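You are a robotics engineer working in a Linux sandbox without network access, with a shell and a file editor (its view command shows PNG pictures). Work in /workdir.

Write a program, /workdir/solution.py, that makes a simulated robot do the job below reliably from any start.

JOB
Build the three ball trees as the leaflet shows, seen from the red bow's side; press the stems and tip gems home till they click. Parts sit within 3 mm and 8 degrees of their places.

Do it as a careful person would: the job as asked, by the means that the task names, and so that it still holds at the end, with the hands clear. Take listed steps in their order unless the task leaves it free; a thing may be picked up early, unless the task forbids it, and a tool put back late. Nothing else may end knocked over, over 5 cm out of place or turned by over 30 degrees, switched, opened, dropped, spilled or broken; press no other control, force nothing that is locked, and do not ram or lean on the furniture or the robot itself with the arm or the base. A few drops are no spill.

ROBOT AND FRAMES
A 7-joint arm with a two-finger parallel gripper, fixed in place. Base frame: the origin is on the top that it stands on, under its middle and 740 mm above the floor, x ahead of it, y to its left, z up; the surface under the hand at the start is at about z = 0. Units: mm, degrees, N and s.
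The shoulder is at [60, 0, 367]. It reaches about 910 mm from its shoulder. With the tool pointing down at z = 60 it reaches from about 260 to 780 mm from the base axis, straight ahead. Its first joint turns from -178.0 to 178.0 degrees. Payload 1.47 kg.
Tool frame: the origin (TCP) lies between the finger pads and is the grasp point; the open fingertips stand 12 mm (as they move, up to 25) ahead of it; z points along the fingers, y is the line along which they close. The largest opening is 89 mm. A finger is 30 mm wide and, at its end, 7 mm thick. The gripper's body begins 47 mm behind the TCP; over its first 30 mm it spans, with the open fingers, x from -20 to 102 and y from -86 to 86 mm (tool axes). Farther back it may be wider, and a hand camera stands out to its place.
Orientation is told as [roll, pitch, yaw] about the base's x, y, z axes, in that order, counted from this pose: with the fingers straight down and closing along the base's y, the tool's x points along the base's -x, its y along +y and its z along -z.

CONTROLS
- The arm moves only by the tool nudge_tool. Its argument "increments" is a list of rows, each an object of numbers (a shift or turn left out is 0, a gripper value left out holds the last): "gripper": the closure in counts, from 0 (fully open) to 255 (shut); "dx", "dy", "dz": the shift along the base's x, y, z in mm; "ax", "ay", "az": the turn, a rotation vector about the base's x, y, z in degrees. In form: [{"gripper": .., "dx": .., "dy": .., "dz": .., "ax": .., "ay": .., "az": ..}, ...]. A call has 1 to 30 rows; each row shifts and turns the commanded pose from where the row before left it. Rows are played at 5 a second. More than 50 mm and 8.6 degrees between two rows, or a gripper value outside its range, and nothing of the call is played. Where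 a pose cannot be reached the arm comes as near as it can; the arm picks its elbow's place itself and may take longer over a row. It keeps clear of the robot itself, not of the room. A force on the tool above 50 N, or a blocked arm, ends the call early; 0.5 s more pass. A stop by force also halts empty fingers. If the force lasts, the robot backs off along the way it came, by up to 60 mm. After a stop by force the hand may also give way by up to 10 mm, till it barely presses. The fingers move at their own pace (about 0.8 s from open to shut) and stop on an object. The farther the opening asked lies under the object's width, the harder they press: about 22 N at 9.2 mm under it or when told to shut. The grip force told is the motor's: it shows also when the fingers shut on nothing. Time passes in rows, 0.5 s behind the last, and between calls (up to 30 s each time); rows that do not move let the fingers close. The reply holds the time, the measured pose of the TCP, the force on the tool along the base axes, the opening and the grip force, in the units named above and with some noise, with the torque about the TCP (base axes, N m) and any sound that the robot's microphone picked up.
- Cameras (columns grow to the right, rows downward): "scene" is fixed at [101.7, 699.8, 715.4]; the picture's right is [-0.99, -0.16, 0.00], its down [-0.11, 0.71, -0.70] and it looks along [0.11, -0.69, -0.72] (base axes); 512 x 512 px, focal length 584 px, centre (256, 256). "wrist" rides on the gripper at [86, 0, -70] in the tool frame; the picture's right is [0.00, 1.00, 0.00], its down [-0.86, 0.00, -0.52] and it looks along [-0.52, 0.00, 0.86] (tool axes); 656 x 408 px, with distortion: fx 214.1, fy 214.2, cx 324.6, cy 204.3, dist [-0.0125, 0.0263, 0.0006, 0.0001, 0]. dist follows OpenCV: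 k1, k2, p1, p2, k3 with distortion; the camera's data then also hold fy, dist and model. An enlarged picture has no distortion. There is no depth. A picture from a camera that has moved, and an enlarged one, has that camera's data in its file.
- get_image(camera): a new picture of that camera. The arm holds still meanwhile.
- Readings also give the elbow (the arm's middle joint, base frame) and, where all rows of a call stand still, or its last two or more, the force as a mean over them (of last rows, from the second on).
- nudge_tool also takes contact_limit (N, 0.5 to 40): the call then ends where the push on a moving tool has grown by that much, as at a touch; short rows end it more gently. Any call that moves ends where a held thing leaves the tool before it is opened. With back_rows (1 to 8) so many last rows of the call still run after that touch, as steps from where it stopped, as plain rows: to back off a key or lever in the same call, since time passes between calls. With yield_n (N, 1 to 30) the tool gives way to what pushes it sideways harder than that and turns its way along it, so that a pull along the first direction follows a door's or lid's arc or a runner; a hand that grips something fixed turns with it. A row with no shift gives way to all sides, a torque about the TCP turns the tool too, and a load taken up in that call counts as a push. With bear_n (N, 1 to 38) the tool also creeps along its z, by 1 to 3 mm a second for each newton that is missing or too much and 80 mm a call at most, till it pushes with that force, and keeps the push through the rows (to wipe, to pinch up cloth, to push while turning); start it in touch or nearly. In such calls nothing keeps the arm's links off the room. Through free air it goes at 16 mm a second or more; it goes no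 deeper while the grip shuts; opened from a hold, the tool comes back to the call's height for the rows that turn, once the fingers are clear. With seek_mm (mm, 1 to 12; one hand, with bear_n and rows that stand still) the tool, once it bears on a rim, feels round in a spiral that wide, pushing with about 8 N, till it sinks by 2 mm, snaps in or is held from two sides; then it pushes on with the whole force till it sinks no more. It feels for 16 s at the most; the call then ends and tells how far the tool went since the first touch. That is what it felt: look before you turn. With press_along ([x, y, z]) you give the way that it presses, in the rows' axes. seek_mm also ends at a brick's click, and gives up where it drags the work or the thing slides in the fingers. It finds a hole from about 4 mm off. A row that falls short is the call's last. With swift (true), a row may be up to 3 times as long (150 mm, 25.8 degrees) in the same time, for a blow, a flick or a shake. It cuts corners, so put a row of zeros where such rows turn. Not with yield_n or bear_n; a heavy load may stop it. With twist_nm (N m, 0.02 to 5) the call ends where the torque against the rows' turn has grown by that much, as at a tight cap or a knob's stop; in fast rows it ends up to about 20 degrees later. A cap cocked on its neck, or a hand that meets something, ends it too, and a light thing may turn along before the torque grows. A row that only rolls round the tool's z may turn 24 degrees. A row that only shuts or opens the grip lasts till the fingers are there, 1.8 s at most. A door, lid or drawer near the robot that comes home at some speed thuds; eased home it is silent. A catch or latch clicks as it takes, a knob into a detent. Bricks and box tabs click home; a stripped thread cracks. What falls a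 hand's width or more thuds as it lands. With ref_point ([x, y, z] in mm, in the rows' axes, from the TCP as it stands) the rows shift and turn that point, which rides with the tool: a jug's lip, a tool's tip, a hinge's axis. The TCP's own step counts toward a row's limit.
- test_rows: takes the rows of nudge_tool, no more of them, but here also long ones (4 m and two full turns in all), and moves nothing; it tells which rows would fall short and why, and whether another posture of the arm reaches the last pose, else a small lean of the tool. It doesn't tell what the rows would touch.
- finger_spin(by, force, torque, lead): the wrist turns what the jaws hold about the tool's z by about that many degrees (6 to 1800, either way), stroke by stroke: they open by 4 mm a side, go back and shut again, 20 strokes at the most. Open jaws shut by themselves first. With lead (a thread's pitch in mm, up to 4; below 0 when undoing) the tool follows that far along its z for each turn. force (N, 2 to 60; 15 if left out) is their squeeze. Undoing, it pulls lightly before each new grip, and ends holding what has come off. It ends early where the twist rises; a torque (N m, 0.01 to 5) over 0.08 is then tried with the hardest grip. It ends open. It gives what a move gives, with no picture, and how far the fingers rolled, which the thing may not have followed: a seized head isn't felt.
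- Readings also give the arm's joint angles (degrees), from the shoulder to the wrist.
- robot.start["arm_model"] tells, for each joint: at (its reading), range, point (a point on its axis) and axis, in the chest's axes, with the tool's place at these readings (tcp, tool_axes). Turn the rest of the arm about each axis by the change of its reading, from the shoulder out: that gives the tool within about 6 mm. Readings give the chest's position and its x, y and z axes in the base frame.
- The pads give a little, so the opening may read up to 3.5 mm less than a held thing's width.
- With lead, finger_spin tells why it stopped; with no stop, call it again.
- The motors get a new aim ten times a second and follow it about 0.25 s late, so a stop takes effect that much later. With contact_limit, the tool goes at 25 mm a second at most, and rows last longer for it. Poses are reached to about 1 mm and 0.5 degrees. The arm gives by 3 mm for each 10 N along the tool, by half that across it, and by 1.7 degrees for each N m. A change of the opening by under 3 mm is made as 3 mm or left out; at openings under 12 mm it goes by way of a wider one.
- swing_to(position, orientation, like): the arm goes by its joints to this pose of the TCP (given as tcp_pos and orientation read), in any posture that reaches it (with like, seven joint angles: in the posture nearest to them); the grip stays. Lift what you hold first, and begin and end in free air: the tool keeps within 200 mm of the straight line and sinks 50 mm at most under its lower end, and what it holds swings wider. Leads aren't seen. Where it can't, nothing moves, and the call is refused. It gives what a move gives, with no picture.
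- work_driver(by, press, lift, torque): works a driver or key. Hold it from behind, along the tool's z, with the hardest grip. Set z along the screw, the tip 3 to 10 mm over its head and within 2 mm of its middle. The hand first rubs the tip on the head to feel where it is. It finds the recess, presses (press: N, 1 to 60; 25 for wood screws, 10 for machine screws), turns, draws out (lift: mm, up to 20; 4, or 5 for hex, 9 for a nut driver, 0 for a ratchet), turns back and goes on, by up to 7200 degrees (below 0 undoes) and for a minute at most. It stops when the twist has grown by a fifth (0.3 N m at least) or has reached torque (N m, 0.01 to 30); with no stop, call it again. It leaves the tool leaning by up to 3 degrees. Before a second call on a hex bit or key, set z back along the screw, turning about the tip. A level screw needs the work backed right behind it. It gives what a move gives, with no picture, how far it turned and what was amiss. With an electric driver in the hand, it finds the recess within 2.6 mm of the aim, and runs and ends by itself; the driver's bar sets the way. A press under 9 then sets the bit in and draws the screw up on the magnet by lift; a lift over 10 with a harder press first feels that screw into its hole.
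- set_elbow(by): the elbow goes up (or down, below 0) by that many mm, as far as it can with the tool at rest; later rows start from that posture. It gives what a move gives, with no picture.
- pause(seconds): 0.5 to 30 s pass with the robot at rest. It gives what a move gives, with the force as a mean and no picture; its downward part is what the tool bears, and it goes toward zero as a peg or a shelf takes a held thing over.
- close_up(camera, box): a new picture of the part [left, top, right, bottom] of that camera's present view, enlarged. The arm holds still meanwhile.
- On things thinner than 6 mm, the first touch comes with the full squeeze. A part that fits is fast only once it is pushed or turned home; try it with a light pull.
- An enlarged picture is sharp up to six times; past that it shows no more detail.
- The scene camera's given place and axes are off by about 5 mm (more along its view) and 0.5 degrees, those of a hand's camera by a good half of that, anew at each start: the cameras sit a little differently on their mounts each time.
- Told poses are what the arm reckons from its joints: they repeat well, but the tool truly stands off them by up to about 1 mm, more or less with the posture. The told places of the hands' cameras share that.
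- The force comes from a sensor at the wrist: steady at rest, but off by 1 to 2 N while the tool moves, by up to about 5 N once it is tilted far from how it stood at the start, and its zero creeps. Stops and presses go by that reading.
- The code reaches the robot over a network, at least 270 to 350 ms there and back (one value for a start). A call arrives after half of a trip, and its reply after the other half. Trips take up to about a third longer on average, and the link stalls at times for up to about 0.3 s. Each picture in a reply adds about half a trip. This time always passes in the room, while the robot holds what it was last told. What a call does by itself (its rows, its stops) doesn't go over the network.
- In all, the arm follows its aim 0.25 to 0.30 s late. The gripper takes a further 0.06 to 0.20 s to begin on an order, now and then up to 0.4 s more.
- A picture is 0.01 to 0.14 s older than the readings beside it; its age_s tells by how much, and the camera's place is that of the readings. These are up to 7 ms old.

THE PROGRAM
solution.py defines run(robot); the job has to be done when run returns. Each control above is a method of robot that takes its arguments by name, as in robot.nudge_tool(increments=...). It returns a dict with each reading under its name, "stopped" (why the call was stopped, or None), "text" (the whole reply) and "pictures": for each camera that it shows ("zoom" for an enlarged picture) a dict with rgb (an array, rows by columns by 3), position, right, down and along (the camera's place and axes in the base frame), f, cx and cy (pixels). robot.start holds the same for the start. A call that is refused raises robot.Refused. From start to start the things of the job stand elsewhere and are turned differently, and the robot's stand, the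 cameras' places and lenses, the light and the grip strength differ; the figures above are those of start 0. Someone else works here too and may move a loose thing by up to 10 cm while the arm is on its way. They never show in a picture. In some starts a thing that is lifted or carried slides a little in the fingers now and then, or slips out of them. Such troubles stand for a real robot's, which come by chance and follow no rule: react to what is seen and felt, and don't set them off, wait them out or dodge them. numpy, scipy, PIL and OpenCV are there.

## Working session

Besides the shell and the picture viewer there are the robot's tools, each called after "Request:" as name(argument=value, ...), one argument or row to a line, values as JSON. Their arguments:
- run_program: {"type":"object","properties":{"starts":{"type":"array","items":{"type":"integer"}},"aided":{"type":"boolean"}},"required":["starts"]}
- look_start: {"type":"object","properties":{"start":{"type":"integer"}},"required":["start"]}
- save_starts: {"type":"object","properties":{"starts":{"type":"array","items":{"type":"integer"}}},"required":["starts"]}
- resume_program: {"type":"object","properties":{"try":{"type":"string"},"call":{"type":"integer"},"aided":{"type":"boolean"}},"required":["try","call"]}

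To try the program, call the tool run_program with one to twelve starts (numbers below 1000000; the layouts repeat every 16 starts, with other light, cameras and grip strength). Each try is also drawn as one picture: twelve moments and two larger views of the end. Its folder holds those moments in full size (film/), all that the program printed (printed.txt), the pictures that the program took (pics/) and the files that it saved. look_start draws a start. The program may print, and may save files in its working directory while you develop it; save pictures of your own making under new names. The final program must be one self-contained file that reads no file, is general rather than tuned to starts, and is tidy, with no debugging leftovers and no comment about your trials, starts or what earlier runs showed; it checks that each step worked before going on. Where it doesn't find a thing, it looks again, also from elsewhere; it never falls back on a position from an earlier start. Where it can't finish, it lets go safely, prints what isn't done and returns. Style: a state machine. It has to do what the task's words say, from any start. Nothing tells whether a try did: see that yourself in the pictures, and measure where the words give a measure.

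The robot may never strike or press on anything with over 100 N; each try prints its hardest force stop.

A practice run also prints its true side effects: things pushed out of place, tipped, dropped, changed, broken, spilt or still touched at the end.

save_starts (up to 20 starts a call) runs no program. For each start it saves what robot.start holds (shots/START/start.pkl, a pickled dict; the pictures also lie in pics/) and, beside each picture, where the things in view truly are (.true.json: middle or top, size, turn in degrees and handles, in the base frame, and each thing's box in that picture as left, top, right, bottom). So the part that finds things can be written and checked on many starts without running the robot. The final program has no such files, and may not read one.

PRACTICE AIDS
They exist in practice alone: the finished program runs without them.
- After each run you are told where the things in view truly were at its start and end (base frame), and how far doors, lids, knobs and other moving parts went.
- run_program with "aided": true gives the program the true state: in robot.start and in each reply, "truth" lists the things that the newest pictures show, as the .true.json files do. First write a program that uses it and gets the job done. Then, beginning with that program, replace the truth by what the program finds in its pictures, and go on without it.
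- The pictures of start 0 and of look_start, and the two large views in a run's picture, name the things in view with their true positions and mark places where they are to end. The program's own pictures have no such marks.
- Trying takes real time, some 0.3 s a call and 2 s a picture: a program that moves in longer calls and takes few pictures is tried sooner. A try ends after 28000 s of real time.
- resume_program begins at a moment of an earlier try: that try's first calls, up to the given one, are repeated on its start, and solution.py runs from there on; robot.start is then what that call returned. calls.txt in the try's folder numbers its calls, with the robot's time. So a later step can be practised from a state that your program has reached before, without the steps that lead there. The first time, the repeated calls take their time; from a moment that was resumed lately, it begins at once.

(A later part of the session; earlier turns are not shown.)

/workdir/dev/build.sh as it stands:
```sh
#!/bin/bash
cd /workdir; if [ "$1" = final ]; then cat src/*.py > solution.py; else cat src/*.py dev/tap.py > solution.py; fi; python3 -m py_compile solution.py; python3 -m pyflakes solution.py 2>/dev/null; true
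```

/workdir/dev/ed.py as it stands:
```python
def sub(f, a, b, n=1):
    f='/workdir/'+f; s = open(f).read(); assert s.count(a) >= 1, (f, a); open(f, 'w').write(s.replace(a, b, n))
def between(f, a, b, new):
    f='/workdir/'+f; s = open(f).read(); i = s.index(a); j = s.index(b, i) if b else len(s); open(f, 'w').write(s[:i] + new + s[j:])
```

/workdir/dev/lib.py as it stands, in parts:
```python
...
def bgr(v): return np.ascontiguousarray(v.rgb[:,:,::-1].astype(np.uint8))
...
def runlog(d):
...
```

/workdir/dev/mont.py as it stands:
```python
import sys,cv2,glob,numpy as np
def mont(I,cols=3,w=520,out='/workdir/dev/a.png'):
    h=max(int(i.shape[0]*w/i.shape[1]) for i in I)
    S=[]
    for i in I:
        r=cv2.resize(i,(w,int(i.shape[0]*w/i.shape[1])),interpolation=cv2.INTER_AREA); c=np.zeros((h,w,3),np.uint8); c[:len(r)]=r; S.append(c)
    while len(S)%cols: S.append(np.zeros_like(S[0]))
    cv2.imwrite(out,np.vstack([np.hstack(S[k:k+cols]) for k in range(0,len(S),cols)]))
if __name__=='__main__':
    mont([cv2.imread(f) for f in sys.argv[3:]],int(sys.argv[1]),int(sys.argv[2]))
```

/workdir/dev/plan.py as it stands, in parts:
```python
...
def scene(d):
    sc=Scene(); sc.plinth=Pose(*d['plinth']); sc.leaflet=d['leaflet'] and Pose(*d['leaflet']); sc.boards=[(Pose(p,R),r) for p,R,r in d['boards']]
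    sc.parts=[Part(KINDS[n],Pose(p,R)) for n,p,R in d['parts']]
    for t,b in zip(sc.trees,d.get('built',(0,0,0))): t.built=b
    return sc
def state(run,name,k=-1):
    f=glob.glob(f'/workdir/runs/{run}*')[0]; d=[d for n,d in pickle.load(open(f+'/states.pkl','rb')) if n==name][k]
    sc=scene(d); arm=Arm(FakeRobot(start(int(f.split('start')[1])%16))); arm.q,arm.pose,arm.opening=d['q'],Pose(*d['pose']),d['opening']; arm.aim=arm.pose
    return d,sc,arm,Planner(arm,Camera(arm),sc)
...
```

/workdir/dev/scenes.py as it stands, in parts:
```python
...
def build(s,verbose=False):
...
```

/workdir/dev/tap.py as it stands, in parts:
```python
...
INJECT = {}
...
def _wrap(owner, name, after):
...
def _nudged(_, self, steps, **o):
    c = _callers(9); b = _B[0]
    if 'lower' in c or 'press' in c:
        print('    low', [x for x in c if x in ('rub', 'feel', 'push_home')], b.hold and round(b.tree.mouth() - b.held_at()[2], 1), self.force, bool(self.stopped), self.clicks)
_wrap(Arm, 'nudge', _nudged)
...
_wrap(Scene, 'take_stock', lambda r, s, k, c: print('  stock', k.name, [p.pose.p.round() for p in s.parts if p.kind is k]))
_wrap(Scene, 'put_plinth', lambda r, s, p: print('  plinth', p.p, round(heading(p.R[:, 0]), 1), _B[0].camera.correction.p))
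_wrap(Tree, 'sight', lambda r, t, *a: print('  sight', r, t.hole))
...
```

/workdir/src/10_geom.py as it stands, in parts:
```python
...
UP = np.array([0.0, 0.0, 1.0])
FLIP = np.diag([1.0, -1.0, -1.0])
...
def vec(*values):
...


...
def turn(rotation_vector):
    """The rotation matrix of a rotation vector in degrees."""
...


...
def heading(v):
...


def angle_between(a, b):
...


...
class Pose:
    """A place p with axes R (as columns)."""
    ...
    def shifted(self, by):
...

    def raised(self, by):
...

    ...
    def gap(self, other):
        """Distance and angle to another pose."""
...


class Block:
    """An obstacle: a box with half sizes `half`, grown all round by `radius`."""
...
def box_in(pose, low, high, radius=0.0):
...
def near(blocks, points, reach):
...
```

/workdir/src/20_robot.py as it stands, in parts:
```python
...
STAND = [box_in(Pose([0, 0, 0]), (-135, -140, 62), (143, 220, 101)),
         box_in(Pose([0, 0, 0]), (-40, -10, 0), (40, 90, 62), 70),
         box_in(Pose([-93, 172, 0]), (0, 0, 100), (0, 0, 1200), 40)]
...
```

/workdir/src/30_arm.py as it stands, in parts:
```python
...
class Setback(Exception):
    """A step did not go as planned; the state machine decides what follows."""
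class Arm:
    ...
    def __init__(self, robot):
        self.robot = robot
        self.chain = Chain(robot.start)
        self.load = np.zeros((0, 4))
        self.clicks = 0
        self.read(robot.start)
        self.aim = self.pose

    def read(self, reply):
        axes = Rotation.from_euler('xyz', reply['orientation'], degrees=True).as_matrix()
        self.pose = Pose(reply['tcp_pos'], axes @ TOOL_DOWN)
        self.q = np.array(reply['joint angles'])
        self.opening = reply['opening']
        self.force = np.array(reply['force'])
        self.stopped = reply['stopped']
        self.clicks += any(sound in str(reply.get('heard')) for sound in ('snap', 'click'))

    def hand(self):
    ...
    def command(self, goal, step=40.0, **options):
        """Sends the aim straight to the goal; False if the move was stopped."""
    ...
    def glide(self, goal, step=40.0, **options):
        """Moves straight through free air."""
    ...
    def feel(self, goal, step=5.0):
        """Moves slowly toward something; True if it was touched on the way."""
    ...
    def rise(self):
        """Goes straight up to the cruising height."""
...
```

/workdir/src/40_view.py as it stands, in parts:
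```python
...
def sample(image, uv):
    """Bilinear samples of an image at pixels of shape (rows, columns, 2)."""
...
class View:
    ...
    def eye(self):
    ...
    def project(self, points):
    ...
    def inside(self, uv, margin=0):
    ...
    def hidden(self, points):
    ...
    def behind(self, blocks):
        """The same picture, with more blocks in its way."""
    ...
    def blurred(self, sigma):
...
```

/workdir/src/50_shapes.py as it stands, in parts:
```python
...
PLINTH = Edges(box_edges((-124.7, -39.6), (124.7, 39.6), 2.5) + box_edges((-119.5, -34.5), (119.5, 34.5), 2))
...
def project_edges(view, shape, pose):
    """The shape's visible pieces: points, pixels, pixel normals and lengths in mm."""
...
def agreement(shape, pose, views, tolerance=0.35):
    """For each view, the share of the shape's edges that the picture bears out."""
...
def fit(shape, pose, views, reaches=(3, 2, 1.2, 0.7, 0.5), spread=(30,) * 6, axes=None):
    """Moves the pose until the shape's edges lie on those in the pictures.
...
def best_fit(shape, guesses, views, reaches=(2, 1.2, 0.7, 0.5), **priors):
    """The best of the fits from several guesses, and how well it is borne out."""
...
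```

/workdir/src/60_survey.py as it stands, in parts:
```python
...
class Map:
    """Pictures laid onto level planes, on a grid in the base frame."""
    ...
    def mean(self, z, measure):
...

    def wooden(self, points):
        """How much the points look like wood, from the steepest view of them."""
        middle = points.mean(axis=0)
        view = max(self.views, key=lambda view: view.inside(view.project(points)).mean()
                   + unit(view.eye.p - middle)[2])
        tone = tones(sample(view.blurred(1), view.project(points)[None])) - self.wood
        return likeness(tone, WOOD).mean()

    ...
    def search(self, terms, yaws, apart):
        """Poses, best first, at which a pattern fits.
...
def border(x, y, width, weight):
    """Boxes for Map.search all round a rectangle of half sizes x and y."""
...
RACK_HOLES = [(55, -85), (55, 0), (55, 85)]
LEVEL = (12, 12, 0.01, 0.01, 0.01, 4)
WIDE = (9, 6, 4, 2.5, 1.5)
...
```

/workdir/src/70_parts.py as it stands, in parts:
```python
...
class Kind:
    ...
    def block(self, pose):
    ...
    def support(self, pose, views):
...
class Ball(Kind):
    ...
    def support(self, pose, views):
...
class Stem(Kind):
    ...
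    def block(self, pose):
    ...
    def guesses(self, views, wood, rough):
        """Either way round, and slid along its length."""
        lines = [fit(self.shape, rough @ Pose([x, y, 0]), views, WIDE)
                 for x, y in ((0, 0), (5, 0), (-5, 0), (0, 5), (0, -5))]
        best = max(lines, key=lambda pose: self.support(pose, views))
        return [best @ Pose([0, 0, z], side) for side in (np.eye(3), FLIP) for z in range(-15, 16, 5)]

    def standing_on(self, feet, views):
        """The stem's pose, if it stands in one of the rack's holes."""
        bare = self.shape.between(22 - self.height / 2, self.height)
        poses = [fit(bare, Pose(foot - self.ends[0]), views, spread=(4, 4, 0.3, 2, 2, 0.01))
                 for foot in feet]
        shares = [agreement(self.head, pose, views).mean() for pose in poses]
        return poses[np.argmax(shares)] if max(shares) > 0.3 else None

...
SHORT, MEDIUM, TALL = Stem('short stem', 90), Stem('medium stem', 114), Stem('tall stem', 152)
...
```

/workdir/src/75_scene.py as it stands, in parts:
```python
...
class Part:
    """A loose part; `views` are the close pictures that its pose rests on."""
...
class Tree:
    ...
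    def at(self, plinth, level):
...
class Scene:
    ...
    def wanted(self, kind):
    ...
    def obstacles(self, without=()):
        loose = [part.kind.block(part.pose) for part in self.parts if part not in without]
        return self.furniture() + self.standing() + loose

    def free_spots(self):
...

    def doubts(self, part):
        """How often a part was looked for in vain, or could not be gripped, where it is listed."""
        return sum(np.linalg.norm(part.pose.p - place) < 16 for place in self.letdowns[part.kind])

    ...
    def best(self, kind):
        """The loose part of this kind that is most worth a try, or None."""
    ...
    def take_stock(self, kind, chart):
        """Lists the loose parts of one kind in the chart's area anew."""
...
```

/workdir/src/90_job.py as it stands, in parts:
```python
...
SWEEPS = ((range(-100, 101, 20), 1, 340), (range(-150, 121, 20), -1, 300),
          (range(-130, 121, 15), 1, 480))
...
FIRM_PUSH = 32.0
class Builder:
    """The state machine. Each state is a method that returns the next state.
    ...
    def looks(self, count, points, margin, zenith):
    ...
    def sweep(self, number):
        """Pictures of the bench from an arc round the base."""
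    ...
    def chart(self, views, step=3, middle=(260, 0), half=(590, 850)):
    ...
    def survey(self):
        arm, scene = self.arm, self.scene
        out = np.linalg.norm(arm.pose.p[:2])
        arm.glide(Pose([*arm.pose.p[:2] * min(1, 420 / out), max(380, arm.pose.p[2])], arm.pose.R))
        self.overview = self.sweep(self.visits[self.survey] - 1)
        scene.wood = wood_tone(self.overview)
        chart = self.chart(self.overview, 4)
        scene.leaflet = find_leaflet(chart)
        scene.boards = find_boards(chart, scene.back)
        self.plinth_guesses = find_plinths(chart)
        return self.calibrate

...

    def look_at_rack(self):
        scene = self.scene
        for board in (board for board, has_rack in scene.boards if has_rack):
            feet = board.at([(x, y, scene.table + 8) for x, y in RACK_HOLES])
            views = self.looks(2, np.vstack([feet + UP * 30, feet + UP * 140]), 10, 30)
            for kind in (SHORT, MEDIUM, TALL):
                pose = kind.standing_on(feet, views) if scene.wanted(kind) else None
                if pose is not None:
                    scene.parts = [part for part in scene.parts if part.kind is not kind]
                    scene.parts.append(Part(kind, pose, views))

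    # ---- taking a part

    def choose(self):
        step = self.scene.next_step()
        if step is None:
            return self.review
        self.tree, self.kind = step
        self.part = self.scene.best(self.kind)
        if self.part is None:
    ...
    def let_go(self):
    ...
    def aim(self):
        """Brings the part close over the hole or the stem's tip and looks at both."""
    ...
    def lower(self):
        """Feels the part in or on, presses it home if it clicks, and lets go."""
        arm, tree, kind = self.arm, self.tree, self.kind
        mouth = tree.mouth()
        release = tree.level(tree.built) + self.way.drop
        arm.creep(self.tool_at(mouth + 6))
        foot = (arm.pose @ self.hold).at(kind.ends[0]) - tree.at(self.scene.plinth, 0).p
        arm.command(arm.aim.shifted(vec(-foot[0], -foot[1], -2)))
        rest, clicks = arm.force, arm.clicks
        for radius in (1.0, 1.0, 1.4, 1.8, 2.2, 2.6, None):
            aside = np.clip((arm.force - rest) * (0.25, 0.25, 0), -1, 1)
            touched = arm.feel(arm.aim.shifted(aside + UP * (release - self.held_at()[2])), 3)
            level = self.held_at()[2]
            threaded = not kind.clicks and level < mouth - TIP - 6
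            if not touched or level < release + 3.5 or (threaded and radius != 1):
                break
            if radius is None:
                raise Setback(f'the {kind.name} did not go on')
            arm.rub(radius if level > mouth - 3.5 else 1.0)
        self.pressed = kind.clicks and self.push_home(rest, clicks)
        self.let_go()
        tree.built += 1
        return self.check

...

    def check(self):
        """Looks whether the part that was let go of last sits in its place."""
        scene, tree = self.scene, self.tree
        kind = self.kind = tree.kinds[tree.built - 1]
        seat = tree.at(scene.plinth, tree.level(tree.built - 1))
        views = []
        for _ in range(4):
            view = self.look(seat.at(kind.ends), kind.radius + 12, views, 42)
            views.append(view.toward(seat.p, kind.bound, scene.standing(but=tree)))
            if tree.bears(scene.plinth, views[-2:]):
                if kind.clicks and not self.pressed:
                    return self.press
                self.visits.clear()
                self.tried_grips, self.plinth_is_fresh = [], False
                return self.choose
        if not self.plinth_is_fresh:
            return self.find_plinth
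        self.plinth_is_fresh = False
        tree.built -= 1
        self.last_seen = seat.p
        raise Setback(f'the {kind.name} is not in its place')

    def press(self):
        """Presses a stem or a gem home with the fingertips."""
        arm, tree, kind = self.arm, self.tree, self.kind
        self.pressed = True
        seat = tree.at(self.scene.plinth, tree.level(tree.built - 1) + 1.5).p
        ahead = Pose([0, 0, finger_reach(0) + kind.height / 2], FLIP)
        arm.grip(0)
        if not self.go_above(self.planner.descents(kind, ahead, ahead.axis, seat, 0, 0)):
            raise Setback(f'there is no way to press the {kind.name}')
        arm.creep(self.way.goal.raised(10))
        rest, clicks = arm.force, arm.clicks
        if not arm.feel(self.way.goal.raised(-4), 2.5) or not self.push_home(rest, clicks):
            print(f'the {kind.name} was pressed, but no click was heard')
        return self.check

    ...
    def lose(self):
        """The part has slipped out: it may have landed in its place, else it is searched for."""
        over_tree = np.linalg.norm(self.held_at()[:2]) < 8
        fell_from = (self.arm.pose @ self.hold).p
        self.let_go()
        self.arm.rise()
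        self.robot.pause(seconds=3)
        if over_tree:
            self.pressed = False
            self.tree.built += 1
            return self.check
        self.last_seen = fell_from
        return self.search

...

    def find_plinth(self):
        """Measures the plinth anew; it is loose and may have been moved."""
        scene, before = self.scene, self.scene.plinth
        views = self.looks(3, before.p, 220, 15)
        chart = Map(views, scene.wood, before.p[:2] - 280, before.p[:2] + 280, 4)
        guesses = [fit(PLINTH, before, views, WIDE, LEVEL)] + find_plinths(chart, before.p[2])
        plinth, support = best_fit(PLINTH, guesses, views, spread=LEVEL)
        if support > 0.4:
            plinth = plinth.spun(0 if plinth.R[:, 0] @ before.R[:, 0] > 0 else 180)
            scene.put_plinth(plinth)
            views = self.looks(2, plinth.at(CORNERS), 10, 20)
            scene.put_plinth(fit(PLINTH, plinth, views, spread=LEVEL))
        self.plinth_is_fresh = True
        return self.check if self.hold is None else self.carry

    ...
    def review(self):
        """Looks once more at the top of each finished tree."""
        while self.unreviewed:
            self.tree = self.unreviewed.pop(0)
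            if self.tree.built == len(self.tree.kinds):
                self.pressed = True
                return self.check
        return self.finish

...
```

```bash
cd /workdir && cat > /tmp/e.py <<'EOF'
import sys; sys.path.insert(0,'/workdir/dev')
from ed import *
sub('src/30_arm.py','''        self.clicks = 0
''','''        self.clicked, self.pops = False, 0
''')
sub('src/30_arm.py','''        self.clicks += any(sound in str(reply.get('heard')) for sound in ('snap', 'click'))
''','''        heard = str(reply.get('heard'))
        self.pops += 'pop' in heard
        self.clicked = 'pop' not in heard and (self.clicked or 'snap' in heard or 'click' in heard)
''')
sub('src/90_job.py','''        if best_fit(PLINTH, [scene.plinth], [view], spread=LEVEL)[1] < 0.4 \\
                and not self.plinth_is_fresh:
''','''        in_sight = project_edges(view, PLINTH, scene.plinth)[3].sum() > 300
        if in_sight and not self.plinth_is_fresh \\
                and best_fit(PLINTH, [scene.plinth], [view], spread=LEVEL)[1] < 0.4:
''')
sub('src/90_job.py','''        rest, clicks = arm.force, arm.clicks
        for radius''','''        rest, arm.clicked, self.pressed = arm.force, False, False
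        for radius''')
between('src/90_job.py','        self.pressed = kind.clicks and','    def check(','''        if kind.clicks and angle_between(arm.pose.axis, -UP) < 45:
            self.push(rest, until_click=True)
        self.let_go()
        tree.built += 1
        return self.check

    def push(self, rest, until_click):
        """Pushes straight down, harder and harder, and eases off again."""
        arm, start = self.arm, self.arm.pose.p[2]
        for _ in range(16):
            force = arm.force - rest
            if (until_click and arm.clicked) or force[2] > FIRM_PUSH or arm.pose.p[2] < start - 6:
                break
            arm.command(arm.aim.shifted(np.clip(force * (0.12, 0.12, 0), -0.6, 0.6) - UP * 1.5))
        arm.command(arm.aim.raised(0.3 * (arm.force - rest)[2]))

''')
sub('src/90_job.py','if kind.clicks and not self.pressed:','if kind.clicks and not (self.arm.clicked or self.pressed):')
between('src/90_job.py','''        rest, clicks = arm.force, arm.clicks
        if not arm.feel''','''        return self.check''','''        rest = arm.force
        if arm.feel(self.way.goal.raised(-4), 2.5):
            self.push(rest, until_click=not arm.pops)
        if not (arm.clicked or arm.pops):
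            print(f'the {kind.name} was pressed, but no click was heard')
''')
sub('src/90_job.py','''            self.pressed = False
            self.tree.built += 1''','''            self.arm.clicked = self.pressed = False
            self.tree.built += 1''')
sub('src/90_job.py','''"""Looks once more at the top of each finished tree."""''','''"""Looks once more at each finished tree; if anything has popped loose, presses them all."""''')
sub('src/90_job.py','''                self.pressed = True
                return self.check''','''                self.arm.clicked, self.pressed = False, not self.arm.pops
                return self.check''')
sub('dev/tap.py',"'push_home'","'push'"); sub('dev/tap.py','self.clicks)','self.clicked)')
sub('dev/build.sh','dev/tap.py >','dev/tap.py $1 >')
EOF
python3 /tmp/e.py; cat > dev/inj_lib.py <<'EOF'
def _drop(x=None, y=None, tilt=4):
    def f(b):
        a = b.arm; g = a.aim
        if x is not None: g = Pose([x, y, g.p[2]], turn([tilt, tilt, 0]) @ g.R)
        a.glide(g); b.robot.nudge_tool(increments=[{'gripper': 90}]); a.read(b.robot.nudge_tool(increments=[{'gripper': 255}]))
        raise Setback('injected drop')
    return f
EOF
cat dev/inj_lib.py > dev/inj.py; cat >> dev/inj.py <<'EOF'
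def _rel(k):
    def f(b):
        p = b.arm.aim.p; t = b.scene.plinth.p; q = p + (t - p) * k
        _drop(q[0], q[1])(b)
    return f
INJECT[('carry', 'short stem')] = [_rel(0.5)]; INJECT[('carry', 'medium stem')] = [_rel(-0.15)]; INJECT[('carry', 'tall stem')] = [_rel(0.7)]
def _search(self):
    self.looks(3, vec(*self.last_seen[:2], 10), 150, 12); self.last_seen = None; self.tree.abandoned = True
    if all(t.abandoned for t in self.scene.trees): self.sweep(1); self.sweep(2); self.arm.rise(); return None
    return self.choose
_search.__name__ = 'search'; Builder.search = _search
EOF
dev/build.sh dev/inj.py
```

```text
(no output)
```

Request:
run_program(
  starts=[19,27],
)

```text
start 19: the program ran to its end; ended at 286 s after 154 calls; force stops 0; side effects: none; picture: runs/018_start19/film.png
truly, at the start (base frame, mm): tree plinth middle [323.0, 31.0, 23.0], turned 54.0 degrees; trunk sleeve middle [117.0, 493.0, 12.0], turned 87.0 degrees; drilled white ball middle [337.0, -286.0, 27.0], turned 78.0 degrees; trunk sleeve middle [279.0, 460.0, 20.0], turned -154.0 degrees; drilled silver ball middle [252.0, -176.0, 32.0], turned -67.0 degrees; spacer bead middle [458.0, -306.0, 15.0], turned -178.0 degrees; drilled white ball middle [234.0, -314.0, 27.0], turned 171.0 degrees; trunk sleeve middle [433.0, 491.0, 20.0], turned 163.0 degrees; drilled silver ball middle [395.0, -183.0, 32.0], turned 177.0 degrees; spacer bead middle [376.0, -365.0, 11.0], turned 63.0 degrees; short stem middle [233.0, 385.0, 53.0], turned -90.0 degrees; tip gem middle [186.0, 407.0, 21.0], turned -100.0 degrees; tall stem middle [318.0, 385.0, 84.0], turned -90.0 degrees; tip gem middle [325.0, 465.0, 21.0], turned 21.0 degrees; medium stem middle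 [403.0, 385.0, 65.0], turned -90.0 degrees; tip gem middle [381.0, 528.0, 21.0], turned 54.0 degrees
truly, at the end (base frame, mm): tree plinth middle [323.0, 31.0, 23.0], turned 54.0 degrees; trunk sleeve middle [117.0, 493.0, 12.0], turned 87.0 degrees; drilled white ball middle [337.0, -286.0, 27.0], turned 78.0 degrees; trunk sleeve middle [279.0, 460.0, 20.0], turned -154.0 degrees; drilled silver ball middle [252.0, -176.0, 32.0], turned -67.0 degrees; spacer bead middle [458.0, -306.0, 15.0], turned -178.0 degrees; drilled white ball middle [234.0, -314.0, 27.0], turned 171.0 degrees; trunk sleeve middle [434.0, 493.0, 20.0], turned 157.0 degrees; drilled silver ball middle [395.0, -183.0, 32.0], turned 177.0 degrees; spacer bead middle [376.0, -365.0, 11.0], turned 63.0 degrees; short stem middle [271.0, 213.0, 45.0], turned -92.0 degrees; tip gem middle [186.0, 407.0, 21.0], turned -100.0 degrees; tall stem middle [312.0, 141.0, 76.0], turned -90.0 degrees; tip gem middle [325.0, 465.0, 21.0], turned 21.0 degrees; medium stem middle [397.0, 510.0, 14.0], turned -31.0 degrees; tip gem middle [379.0, 529.0, 21.0], turned 55.0 degrees
carry: injected drop
> recover 20
> lose 20
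carry: injected drop
> recover 24
> lose 24
carry: injected drop
> recover 28
> lose 28
left tree: not done, it lacks short stem, trunk sleeve, white ball, pink gem
middle tree: not done, it lacks tall stem, trunk sleeve, silver ball, spacer bead, white ball, teal gem
right tree: not done, it lacks medium stem, trunk sleeve, silver ball, spacer bead, purple gem
 [0, 0, 0] real 122 cpu 24

start 27: the program ran to its end; ended at 269 s after 155 calls; force stops 0; side effects: none; picture: runs/018_start27/film.png
truly, at the start (base frame, mm): tree plinth middle [331.0, -99.0, 23.0], turned 10.0 degrees; trunk sleeve middle [557.0, 269.0, 20.0], turned 109.0 degrees; drilled white ball middle [183.0, -278.0, 27.0], turned -129.0 degrees; trunk sleeve middle [646.0, 312.0, 20.0], turned 15.0 degrees; drilled silver ball middle [117.0, -224.0, 32.0], turned -129.0 degrees; spacer bead middle [205.0, -351.0, 15.0], turned 54.0 degrees; drilled white ball middle [25.0, -298.0, 27.0], turned -147.0 degrees; trunk sleeve middle [678.0, 175.0, 20.0], turned 65.0 degrees; drilled silver ball middle [115.0, -375.0, 32.0], turned -148.0 degrees; spacer bead middle [249.0, -298.0, 15.0], turned -171.0 degrees; short stem middle [543.0, 213.0, 53.0], turned -135.0 degrees; tip gem middle [508.0, 360.0, 13.0], turned 35.0 degrees; tall stem middle [603.0, 153.0, 84.0], turned -135.0 degrees; tip gem middle [686.0, 287.0, 21.0], turned 139.0 degrees; medium stem middle [663.0, 93.0, 65.0], turned -135.0 degrees; tip gem middle [466.0, 178.0, 11.0], turned 123.0 degrees
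truly, at the end (base frame, mm): tree plinth middle [331.0, -99.0, 23.0], turned 10.0 degrees; trunk sleeve middle [557.0, 269.0, 20.0], turned 109.0 degrees; drilled white ball middle [183.0, -278.0, 27.0], turned -129.0 degrees; trunk sleeve middle [646.0, 312.0, 20.0], turned 15.0 degrees; drilled silver ball middle [117.0, -224.0, 32.0], turned -129.0 degrees; spacer bead middle [205.0, -351.0, 15.0], turned 54.0 degrees; drilled white ball middle [25.0, -298.0, 27.0], turned -147.0 degrees; trunk sleeve middle [678.0, 175.0, 20.0], turned 65.0 degrees; drilled silver ball middle [115.0, -375.0, 32.0], turned -148.0 degrees; spacer bead middle [249.0, -298.0, 15.0], turned -171.0 degrees; short stem middle [390.0, 105.0, 6.0], turned -132.0 degrees; tip gem middle [508.0, 360.0, 13.0], turned 35.0 degrees; tall stem middle [589.0, 57.0, 6.0], turned 26.0 degrees; tip gem middle [686.0, 287.0, 21.0], turned 139.0 degrees; medium stem middle [711.0, 125.0, 65.0], turned -135.0 degrees; tip gem middle [466.0, 178.0, 11.0], turned 123.0 degrees
carry: injected drop
> recover 20
> lose 20
carry: injected drop
> recover 24
> lose 24
carry: injected drop
> recover 28
> lose 28
left tree: not done, it lacks short stem, trunk sleeve, white ball, pink gem
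middle tree: not done, it lacks tall stem, trunk sleeve, silver ball, spacer bead, white ball, teal gem
right tree: not done, it lacks medium stem, trunk sleeve, silver ball, spacer bead, purple gem
 [0, 0, 0] real 116 cpu 24
```

```bash
cd /workdir/dev && python3 - <<'EOF'
from lib import *
ims=[]
for r,idx in (('018_start19',(20,25,29)),('018_start27',(20,25,29))):
    V=runlog(r); print(len(V),[v.tag for v in V][19:])
    ims+=[bgr(V[i]) for i in idx]
mont(ims,3,500)
EOF
```

```text
58 ['pick', 'run', 'run', 'run', 'pick', 'run', 'run', 'run', 'pick', 'run', 'run', 'run', 'run', 'run', 'run', 'run', 'run', 'run', 'run', 'run', 'run', 'run', 'run', 'run', 'run', 'run', 'run', 'run', 'run', 'run', 'run', 'run', 'run', 'run', 'run', 'run', 'run', 'run', 'run']
58 ['pick', 'run', 'run', 'run', 'pick', 'run', 'run', 'run', 'pick', 'run', 'run', 'run', 'run', 'run', 'run', 'run', 'run', 'run', 'run', 'run', 'run', 'run', 'run', 'run', 'run', 'run', 'run', 'run', 'run', 'run', 'run', 'run', 'run', 'run', 'run', 'run', 'run', 'run', 'run']
```

View /workdir/dev/a.png

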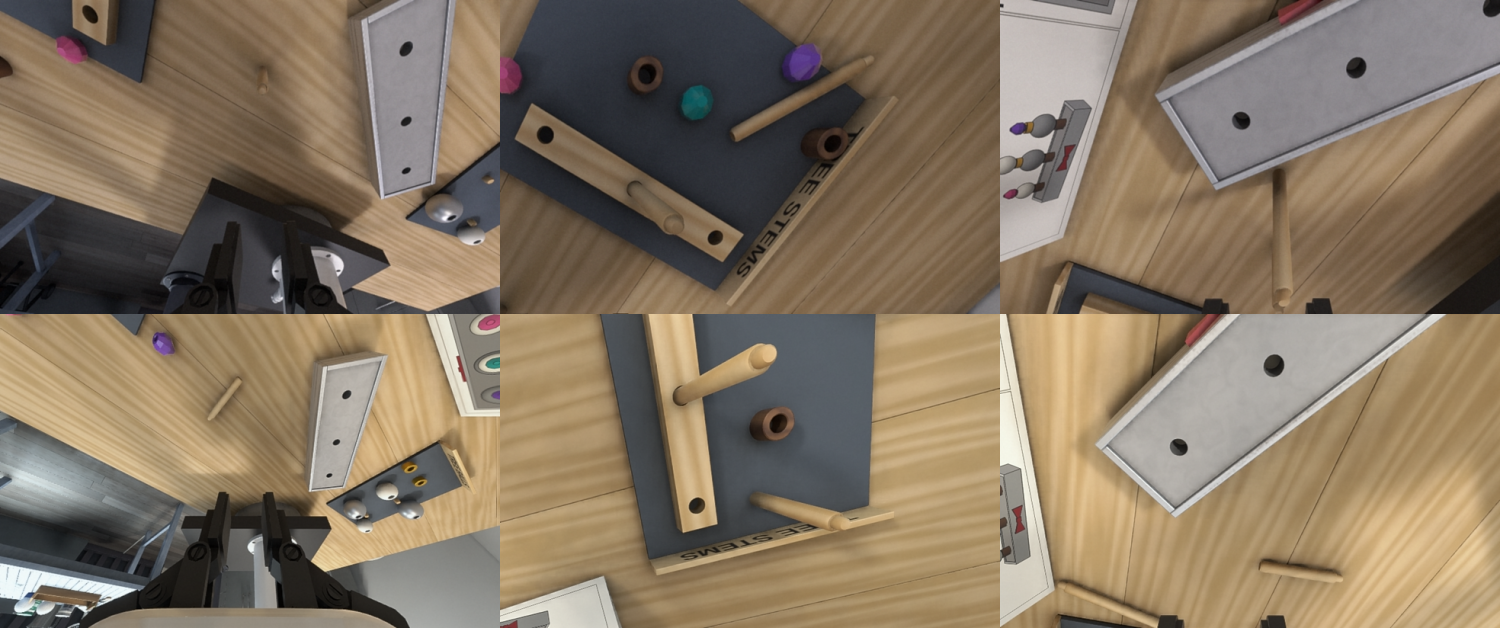

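```bash
cd /workdir && sed -i 's/self.sweep(1); self.sweep(2);/self.sweep(0);/; s/self.looks(3, vec(\*self.last_seen\[:2\], 10), 150, 12); //' dev/inj.py && dev/build.sh dev/inj.py
```

```text
(no output)
```

Request:
run_program(
  starts=[19,27],
)

```text
start 19: the program ran to its end; ended at 190 s after 103 calls; force stops 0; side effects: none; picture: runs/019_start19/film.png
truly, at the start (base frame, mm): tree plinth middle [323.0, 31.0, 23.0], turned 54.0 degrees; trunk sleeve middle [117.0, 493.0, 12.0], turned 87.0 degrees; drilled white ball middle [337.0, -286.0, 27.0], turned 78.0 degrees; trunk sleeve middle [279.0, 460.0, 20.0], turned -154.0 degrees; drilled silver ball middle [252.0, -176.0, 32.0], turned -67.0 degrees; spacer bead middle [458.0, -306.0, 15.0], turned -178.0 degrees; drilled white ball middle [234.0, -314.0, 27.0], turned 171.0 degrees; trunk sleeve middle [433.0, 491.0, 20.0], turned 163.0 degrees; drilled silver ball middle [395.0, -183.0, 32.0], turned 177.0 degrees; spacer bead middle [376.0, -365.0, 11.0], turned 63.0 degrees; short stem middle [233.0, 385.0, 53.0], turned -90.0 degrees; tip gem middle [186.0, 407.0, 21.0], turned -100.0 degrees; tall stem middle [318.0, 385.0, 84.0], turned -90.0 degrees; tip gem middle [325.0, 465.0, 21.0], turned 21.0 degrees; medium stem middle [403.0, 385.0, 65.0], turned -90.0 degrees; tip gem middle [381.0, 528.0, 21.0], turned 54.0 degrees
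truly, at the end (base frame, mm): tree plinth middle [323.0, 31.0, 23.0], turned 54.0 degrees; trunk sleeve middle [117.0, 493.0, 12.0], turned 87.0 degrees; drilled white ball middle [337.0, -286.0, 27.0], turned 78.0 degrees; trunk sleeve middle [279.0, 460.0, 20.0], turned -154.0 degrees; drilled silver ball middle [252.0, -176.0, 32.0], turned -67.0 degrees; spacer bead middle [458.0, -306.0, 15.0], turned -178.0 degrees; drilled white ball middle [234.0, -314.0, 27.0], turned 171.0 degrees; trunk sleeve middle [433.0, 491.0, 20.0], turned 163.0 degrees; drilled silver ball middle [395.0, -183.0, 32.0], turned 177.0 degrees; spacer bead middle [376.0, -365.0, 11.0], turned 63.0 degrees; short stem middle [222.0, 263.0, 6.0], turned -136.0 degrees; tip gem middle [186.0, 407.0, 21.0], turned -100.0 degrees; tall stem middle [311.0, 141.0, 76.0], turned -89.0 degrees; tip gem middle [325.0, 465.0, 21.0], turned 21.0 degrees; medium stem middle [400.0, 506.0, 14.0], turned -178.0 degrees; tip gem middle [381.0, 528.0, 21.0], turned 54.0 degrees
carry: injected drop
> recover 20
> lose 20
carry: injected drop
> recover 21
> lose 21
carry: injected drop
> recover 22
> lose 22
left tree: not done, it lacks short stem, trunk sleeve, white ball, pink gem
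middle tree: not done, it lacks tall stem, trunk sleeve, silver ball, spacer bead, white ball, teal gem
right tree: not done, it lacks medium stem, trunk sleeve, silver ball, spacer bead, purple gem
 [0, 0, 0] real 80 cpu 15

start 27: the program ran to its end; ended at 183 s after 103 calls; force stops 0; side effects: none; picture: runs/019_start27/film.png
truly, at the start (base frame, mm): tree plinth middle [331.0, -99.0, 23.0], turned 10.0 degrees; trunk sleeve middle [557.0, 269.0, 20.0], turned 109.0 degrees; drilled white ball middle [183.0, -278.0, 27.0], turned -129.0 degrees; trunk sleeve middle [646.0, 312.0, 20.0], turned 15.0 degrees; drilled silver ball middle [117.0, -224.0, 32.0], turned -129.0 degrees; spacer bead middle [205.0, -351.0, 15.0], turned 54.0 degrees; drilled white ball middle [25.0, -298.0, 27.0], turned -147.0 degrees; trunk sleeve middle [678.0, 175.0, 20.0], turned 65.0 degrees; drilled silver ball middle [115.0, -375.0, 32.0], turned -148.0 degrees; spacer bead middle [249.0, -298.0, 15.0], turned -171.0 degrees; short stem middle [543.0, 213.0, 53.0], turned -135.0 degrees; tip gem middle [508.0, 360.0, 13.0], turned 35.0 degrees; tall stem middle [603.0, 153.0, 84.0], turned -135.0 degrees; tip gem middle [686.0, 287.0, 21.0], turned 139.0 degrees; medium stem middle [663.0, 93.0, 65.0], turned -135.0 degrees; tip gem middle [466.0, 178.0, 11.0], turned 123.0 degrees
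truly, at the end (base frame, mm): tree plinth middle [331.0, -99.0, 23.0], turned 10.0 degrees; trunk sleeve middle [557.0, 269.0, 20.0], turned 109.0 degrees; drilled white ball middle [183.0, -278.0, 27.0], turned -129.0 degrees; trunk sleeve middle [646.0, 312.0, 20.0], turned 15.0 degrees; drilled silver ball middle [117.0, -224.0, 32.0], turned -129.0 degrees; spacer bead middle [205.0, -351.0, 15.0], turned 54.0 degrees; drilled white ball middle [25.0, -298.0, 27.0], turned -147.0 degrees; trunk sleeve middle [678.0, 175.0, 20.0], turned 65.0 degrees; drilled silver ball middle [115.0, -375.0, 32.0], turned -148.0 degrees; spacer bead middle [249.0, -298.0, 15.0], turned -171.0 degrees; short stem middle [433.0, 65.0, 45.0], turned -80.0 degrees; tip gem middle [508.0, 360.0, 13.0], turned 35.0 degrees; tall stem middle [568.0, 19.0, 6.0], turned -161.0 degrees; tip gem middle [686.0, 287.0, 21.0], turned 139.0 degrees; medium stem middle [712.0, 124.0, 65.0], turned -137.0 degrees; tip gem middle [466.0, 178.0, 11.0], turned 123.0 degrees
carry: injected drop
> recover 20
> lose 20
carry: injected drop
> recover 21
> lose 21
carry: injected drop
> recover 22
> lose 22
left tree: not done, it lacks short stem, trunk sleeve, white ball, pink gem
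middle tree: not done, it lacks tall stem, trunk sleeve, silver ball, spacer bead, white ball, teal gem
right tree: not done, it lacks medium stem, trunk sleeve, silver ball, spacer bead, purple gem
 [0, 0, 0] real 80 cpu 15
```

```bash
cd /workdir && cat > /tmp/e.py <<'EOF'
import sys; sys.path.insert(0,'/workdir/dev')
from ed import *
sub('src/60_survey.py','''    def wooden(self''','''    def change(self, z, earlier):
        """How unlike the plane is to the earlier pictures that were taken from the same places."""
        points, total, count = self.points(z), 0, 0.5
        for view in self.views:
            old = min(earlier, key=lambda other: other.eye.gap(view.eye)[0])
            uv, old_uv = view.project(points), old.project(points)
            shown = view.inside(uv) & old.inside(old_uv)
            step = sample(view.blurred(1), uv) - sample(old.blurred(1), old_uv)
            step -= np.median(step[shown], axis=0) if shown.any() else 0
            total += shown * np.minimum(np.linalg.norm(step, axis=-1) / 0.15, 1)
            count += shown
        return np.float32(total / count)

    def wooden(self''')
sub('src/75_scene.py','''    def doubts(self''','''    def spot_stem(self, kind, chart, earlier):
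        """Lists the places where a stem may have come to stand or lie since the earlier pictures."""
        half = kind.height / 2
        levels = [chart.change(z, earlier) for z in np.linspace(10, kind.height - 5, 5)]
        standing = chart.search([(np.mean(levels, axis=0),
                                  [(-5, 5, -5, 5, 1)] + border(9, 9, 8, -1))], [0], 30)
        lying = chart.search([(levels[0], [(-half, half, -5, 5, 1)] + border(half + 3, 9, 8, -1))],
                             np.arange(0, 180, 4), 30)
        found = [Part(kind, pose.raised(half + 4), likelihood=score) for score, pose in standing]
        found += [Part(kind, pose @ Pose([0, 0, 10], turn([0, 90, 0])), likelihood=score)
                  for score, pose in lying]
        known = self.standing() + STAND + [box_in(board, (40, -100, 0), (70, 100, 160))
                                           for board, has_rack in self.boards if has_rack]
        found = [part for part in found if not near(known, [part.pose.p], 4)]
        self.parts = [part for part in self.parts if part.kind is not kind]
        self.parts += sorted(found, key=self.rank)[:3]

    def doubts(self''')
EOF
python3 /tmp/e.py; cd dev; cat > /tmp/t.py <<'EOF'
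import sys; sys.path.insert(0,'/workdir/dev')
from plan import *
for r in ('019_start19','019_start27'):
    V=runlog(r); d,sc,arm,pl=state(r,'choose'); old=V[:11]; new=V[-11:]
    for v in old: v.camera=new[0].camera
    mid=vec(260,0); half=(590,850); ch=Map(new,new[0].wood,mid-half,mid+half,3)
    for k in (SHORT,MEDIUM,TALL):
        t=time.time(); sc.spot_stem(k,ch,old); print(k.name,round(time.time()-t,1),[(p.pose.p.round(),round(heading(p.pose.axis)),round(float(p.likelihood),2)) for p in sc.parts if p.kind is k])
    cv2.imwrite(f'/tmp/{r}.png',np.hstack([ch.change(10,old),ch.change(50,old)])*255)
mont([cv2.imread(f'/tmp/{r}.png') for r in ('019_start19','019_start27')],1,1130)
EOF
python3 /tmp/t.py
```

```text
short stem 2.2 [(array([387., 221.,  10.]), 44, 0.46), (array([216., 254.,  10.]), 136, 0.45), (array([393., 485.,  10.]), 96, 0.4)]
medium stem 2.2 [(array([234., 266.,  10.]), 136, 0.51), (array([381., 215.,  10.]), 44, 0.47), (array([339., 167.,  10.]), 56, 0.4)]
tall stem 2.2 [(array([231., 269.,  10.]), 136, 0.46), (array([369., 203.,  10.]), 48, 0.42), (array([405., 446.,  10.]), 104, 0.37)]
short stem 1.8 [(array([597., 221.,  10.]), 12, 0.42), (array([432.,  65.,  10.]), 44, 0.4), (array([561.,  62.,  10.]), 120, 0.39)]
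medium stem 1.8 [(array([588., 218.,  10.]), 12, 0.5), (array([546.,  41.,  10.]), 104, 0.38), (array([708., 107.,  10.]), 44, 0.38)]
tall stem 1.9 [(array([552.,  23.,  10.]), 104, 0.43), (array([582., 221.,  10.]), 8, 0.42), (array([768., 131.,  10.]), 4, 0.37)][ WARN:0@7.979] global loadsave.cpp:1063 imwrite_ Unsupported depth image for selected encoder is fallbacked to CV_8U.
```

View /workdir/dev/a.png

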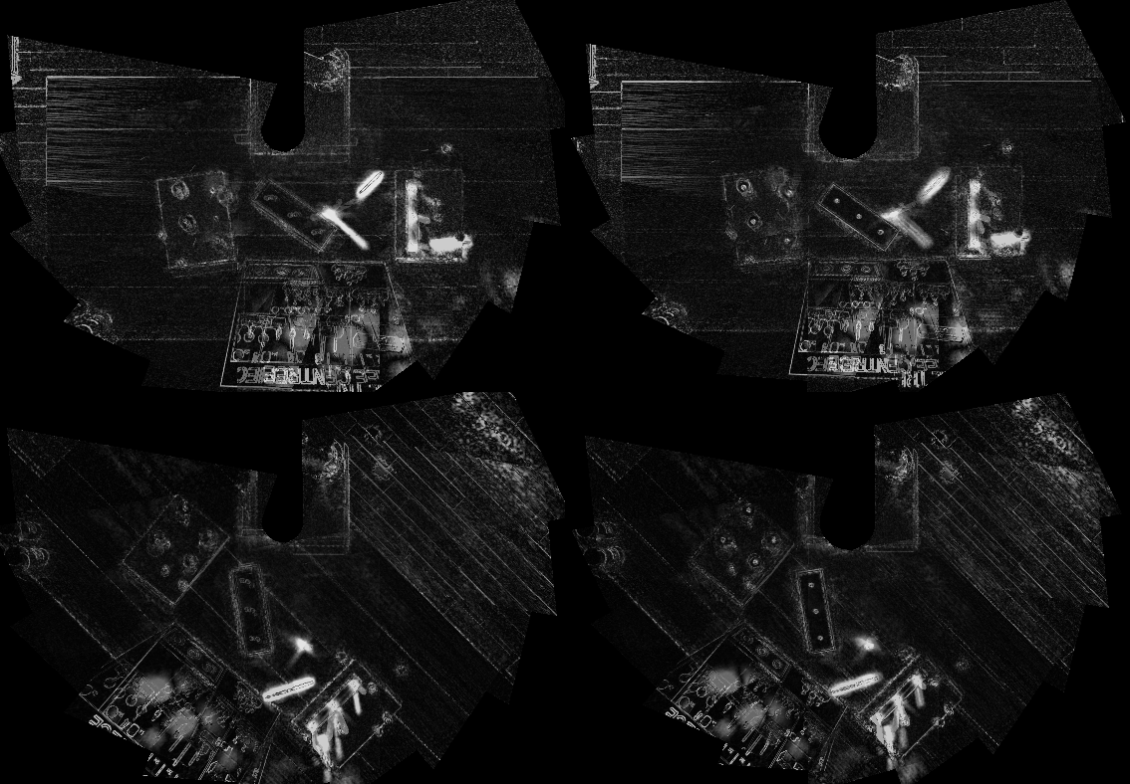

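```bash
cd /workdir && cat > /tmp/e.py <<'EOF'
import sys; sys.path.insert(0,'/workdir/dev')
from ed import *
sub('src/60_survey.py','''            step = sample(view.blurred(1), uv)''','''            shown[shown] = ~(view.hidden(points[shown]) | old.hidden(points[shown]))
            step = sample(view.blurred(1), uv)''')
sub('src/60_survey.py','/ 0.15, 1)','/ 0.25, 1)')
between('src/75_scene.py','    def spot_stem(','    def doubts(','''    def rack_feet(self):
        return [board.at((x, y, self.table + 8)) for board, has_rack in self.boards if has_rack
                for x, y in RACK_HOLES]

    def spot_stem(self, kind, chart, earlier):
        """Lists where a stem may have come to stand or lie since the earlier pictures."""
        racked = [Block(Pose(foot + UP * stem.height / 2), (0, 0, stem.height / 2), 10)
                  for foot, stem in zip(self.rack_feet(), (SHORT, TALL, MEDIUM))]
        earlier, half = [view.behind(racked) for view in earlier], kind.height / 2
        levels = [chart.change(z, earlier) for z in np.linspace(10, kind.height - 5, 5)]
        shapes = ((np.mean(levels, axis=0), 7, 7, [0], Pose([0, 0, half + 4])),
                  (levels[0], half, 12, range(0, 180, 4), Pose([0, 0, 10], turn([0, 90, 0]))))
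        self.parts = [part for part in self.parts if part.kind is not kind]
        for layer, x, y, yaws, attitude in shapes:
            boxes = [(-x, x, -y, y, 1)] + border(x + 10, y + 10, 12, -1)
            found = [Part(kind, pose @ attitude, likelihood=score)
                     for score, pose in chart.search([(layer, boxes)], yaws, 30)]
            self.parts += [part for part in found
                           if not near(self.standing() + STAND, [part.pose.p], 6)][:2]

''')
EOF
python3 /tmp/e.py; cd dev; sed -i 's/mid+half,3/mid+half,4/; s/\[:2\]//' /tmp/t.py; sed -i 's/STAND, \[part.pose.p\], 6)\]\[:2\]/STAND, [part.pose.p], 6)][:4]/' ../src/75_scene.py; python3 /tmp/t.py 2>&1 | sed 's/array//g'; sed -i 's/STAND, \[part.pose.p\], 6)\]\[:4\]/STAND, [part.pose.p], 6)][:2]/' ../src/75_scene.py
```

```text
[ WARN:0@7.061] global loadsave.cpp:1063 imwrite_ Unsupported depth image for selected encoder is fallbacked to CV_8U.
short stem 2.1 [(([314., 142.,  49.]), 0, 0.52), (([246., 254.,  49.]), 0, 0.45), (([322., 370.,  49.]), 0, 0.38), (([402., 370.,  49.]), 0, 0.33), (([226., 262.,  10.]), 136, 0.66), (([406., 494.,  10.]), 84, 0.53), (([330., 158.,  10.]), 52, 0.5), (([382., 218.,  10.]), 48, 0.4)]
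medium stem 2.0 [(([314., 138.,  61.]), 0, 0.51), (([234., 266.,  61.]), 0, 0.45), (([238., 370.,  61.]), 0, 0.35), (([318., 370.,  61.]), 0, 0.34), (([226., 262.,  10.]), 136, 0.6), (([406., 506.,  10.]), 92, 0.56), (([338., 166.,  10.]), 48, 0.49), (([-154., -806.,   10.]), 0, 0.32)]
tall stem 1.9 [(([314., 142.,  80.]), 0, 0.5), (([230., 270.,  80.]), 0, 0.41), (([238., 370.,  80.]), 0, 0.33), (([314., 370.,  80.]), 0, 0.33), (([354., 186.,  10.]), 48, 0.51), (([230., 258.,  10.]), 136, 0.49), (([402., 518.,  10.]), 92, 0.46), (([-150., -806.,   10.]), 0, 0.34)]
short stem 2.0 [(([430.,  62.,  49.]), 0, 0.55), (([710., 122.,  49.]), 0, 0.52), (([534.,  74.,  49.]), 0, 0.35), (([586., 150.,  49.]), 0, 0.34), (([554.,  50.,  10.]), 112, 0.51), (([746., 126.,  10.]), 12, 0.48), (([578., -14.,  10.]), 112, 0.39), (([430.,  58.,  10.]), 56, 0.38)]
medium stem 2.0 [(([430.,  62.,  61.]), 0, 0.47), (([710., 122.,  61.]), 0, 0.47), (([586., 150.,  61.]), 0, 0.35), (([646.,  90.,  61.]), 0, 0.35), (([558.,  38.,  10.]), 108, 0.47), (([758., 126.,  10.]), 12, 0.41), (([426.,  50.,  10.]), 64, 0.32), (([ 562., -390.,   10.]), 64, 0.21)]
tall stem 1.9 [(([706., 122.,  80.]), 0, 0.38), (([426.,  62.,  80.]), 0, 0.37), (([586., 150.,  80.]), 0, 0.33), (([642.,  90.,  80.]), 0, 0.32), (([566.,  18.,  10.]), 112, 0.57), (([770., 130.,  10.]), 8, 0.38), (([430.,  58.,  10.]), 60, 0.24), (([486.,  66.,  10.]), 8, 0.23)]
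```

```bash
cd /workdir && cat > /tmp/e.py <<'EOF'
import sys; sys.path.insert(0,'/workdir/dev')
from ed import *
between('src/70_parts.py','        """Either way round, and slid','    def standing_on','''        """The shaft is fitted first, then the tip is looked for toward either end."""
        steps = range(-16, 17, 8)
        shaft, _ = best_fit(self.shape, [rough @ Pose([x, y, 0]) for x in steps for y in steps],
                            views, WIDE)
        slid = [fit(self.shape, shaft @ Pose([0, 0, z], side), views)
                for side in (np.eye(3), FLIP) for z in range(-30, 31, 5)]
        return [max(slid, key=lambda pose: self.support(pose, views)
                    + agreement(self.head, pose, views).mean())]

''')
sub('src/75_scene.py','''        loose = [part.kind.block(part.pose) for part in self.parts if part not in without]
''','''        loose = [part.kind.block(part.pose) for part in self.parts if part not in without
                 and (part.views or not isinstance(part.kind, Stem))]
''')
between('src/90_job.py','    def look_at_rack(','    # ---- taking a part','''    def look_at_rack(self):
        scene, feet = self.scene, np.array(self.scene.rack_feet())
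        if not len(feet):
            return
        views = self.looks(2, np.vstack([feet + UP * 30, feet + UP * 140]), 10, 30)
        for kind in (SHORT, MEDIUM, TALL):
            pose = kind.standing_on(feet, views) if scene.wanted(kind) else None
            if pose is not None:
                scene.parts = [part for part in scene.parts if part.kind is not kind]
                scene.parts.append(Part(kind, pose, views))

''')
between('src/90_job.py','''        self.last_seen = None
        if around is not None:''','    def find_plinth','''        self.last_seen = None
        if isinstance(kind, Stem):
            if scene.best(kind) is None:
                scene.spot_stem(kind, self.chart(self.sweep(0), 4), self.overview)
                self.look_at_rack()
        elif around is not None:
            views = self.looks(3, vec(*around[:2], 10), 150, 12)
            scene.take_stock(kind, self.chart(views, 3, around, (180, 180)))
        else:
            self.visits[self.sweep] += 1
            if self.visits[self.sweep] == len(SWEEPS):
                scene.letdowns[kind].clear()
            scene.take_stock(kind, self.chart(self.sweep(self.visits[self.sweep])))
        return self.choose

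''')
sub('src/90_job.py','self.overview = self.sweep(self.visits[self.survey] - 1)','self.overview += self.sweep(self.visits[self.survey] - 1)')
sub('dev/tap.py',"_wrap(Scene, 'put_plinth'","_wrap(Scene, 'spot_stem', lambda r, s, k, *a: print('  stock', k.name, [(p.pose.p.round(), round(p.likelihood, 2)) for p in s.parts if p.kind is k]))\n_wrap(Scene, 'put_plinth'")
EOF
python3 /tmp/e.py; cat dev/inj_lib.py > dev/inj.py; cat >> dev/inj.py <<'EOF'
def _rel(k):
    def f(b):
        p = b.arm.aim.p; t = b.scene.plinth.p; q = p + (t - p) * k
        _drop(q[0], q[1], 9)(b)
    return f
for _k, _s in (('short stem', .5), ('tall stem', .6), ('trunk sleeve', .5), ('silver ball', .4), ('spacer bead', .5), ('white ball', 0.1), ('teal gem', .5)): INJECT[('carry', _k)] = [_rel(_s)]
EOF
dev/build.sh dev/inj.py
```

```text
(no output)
```

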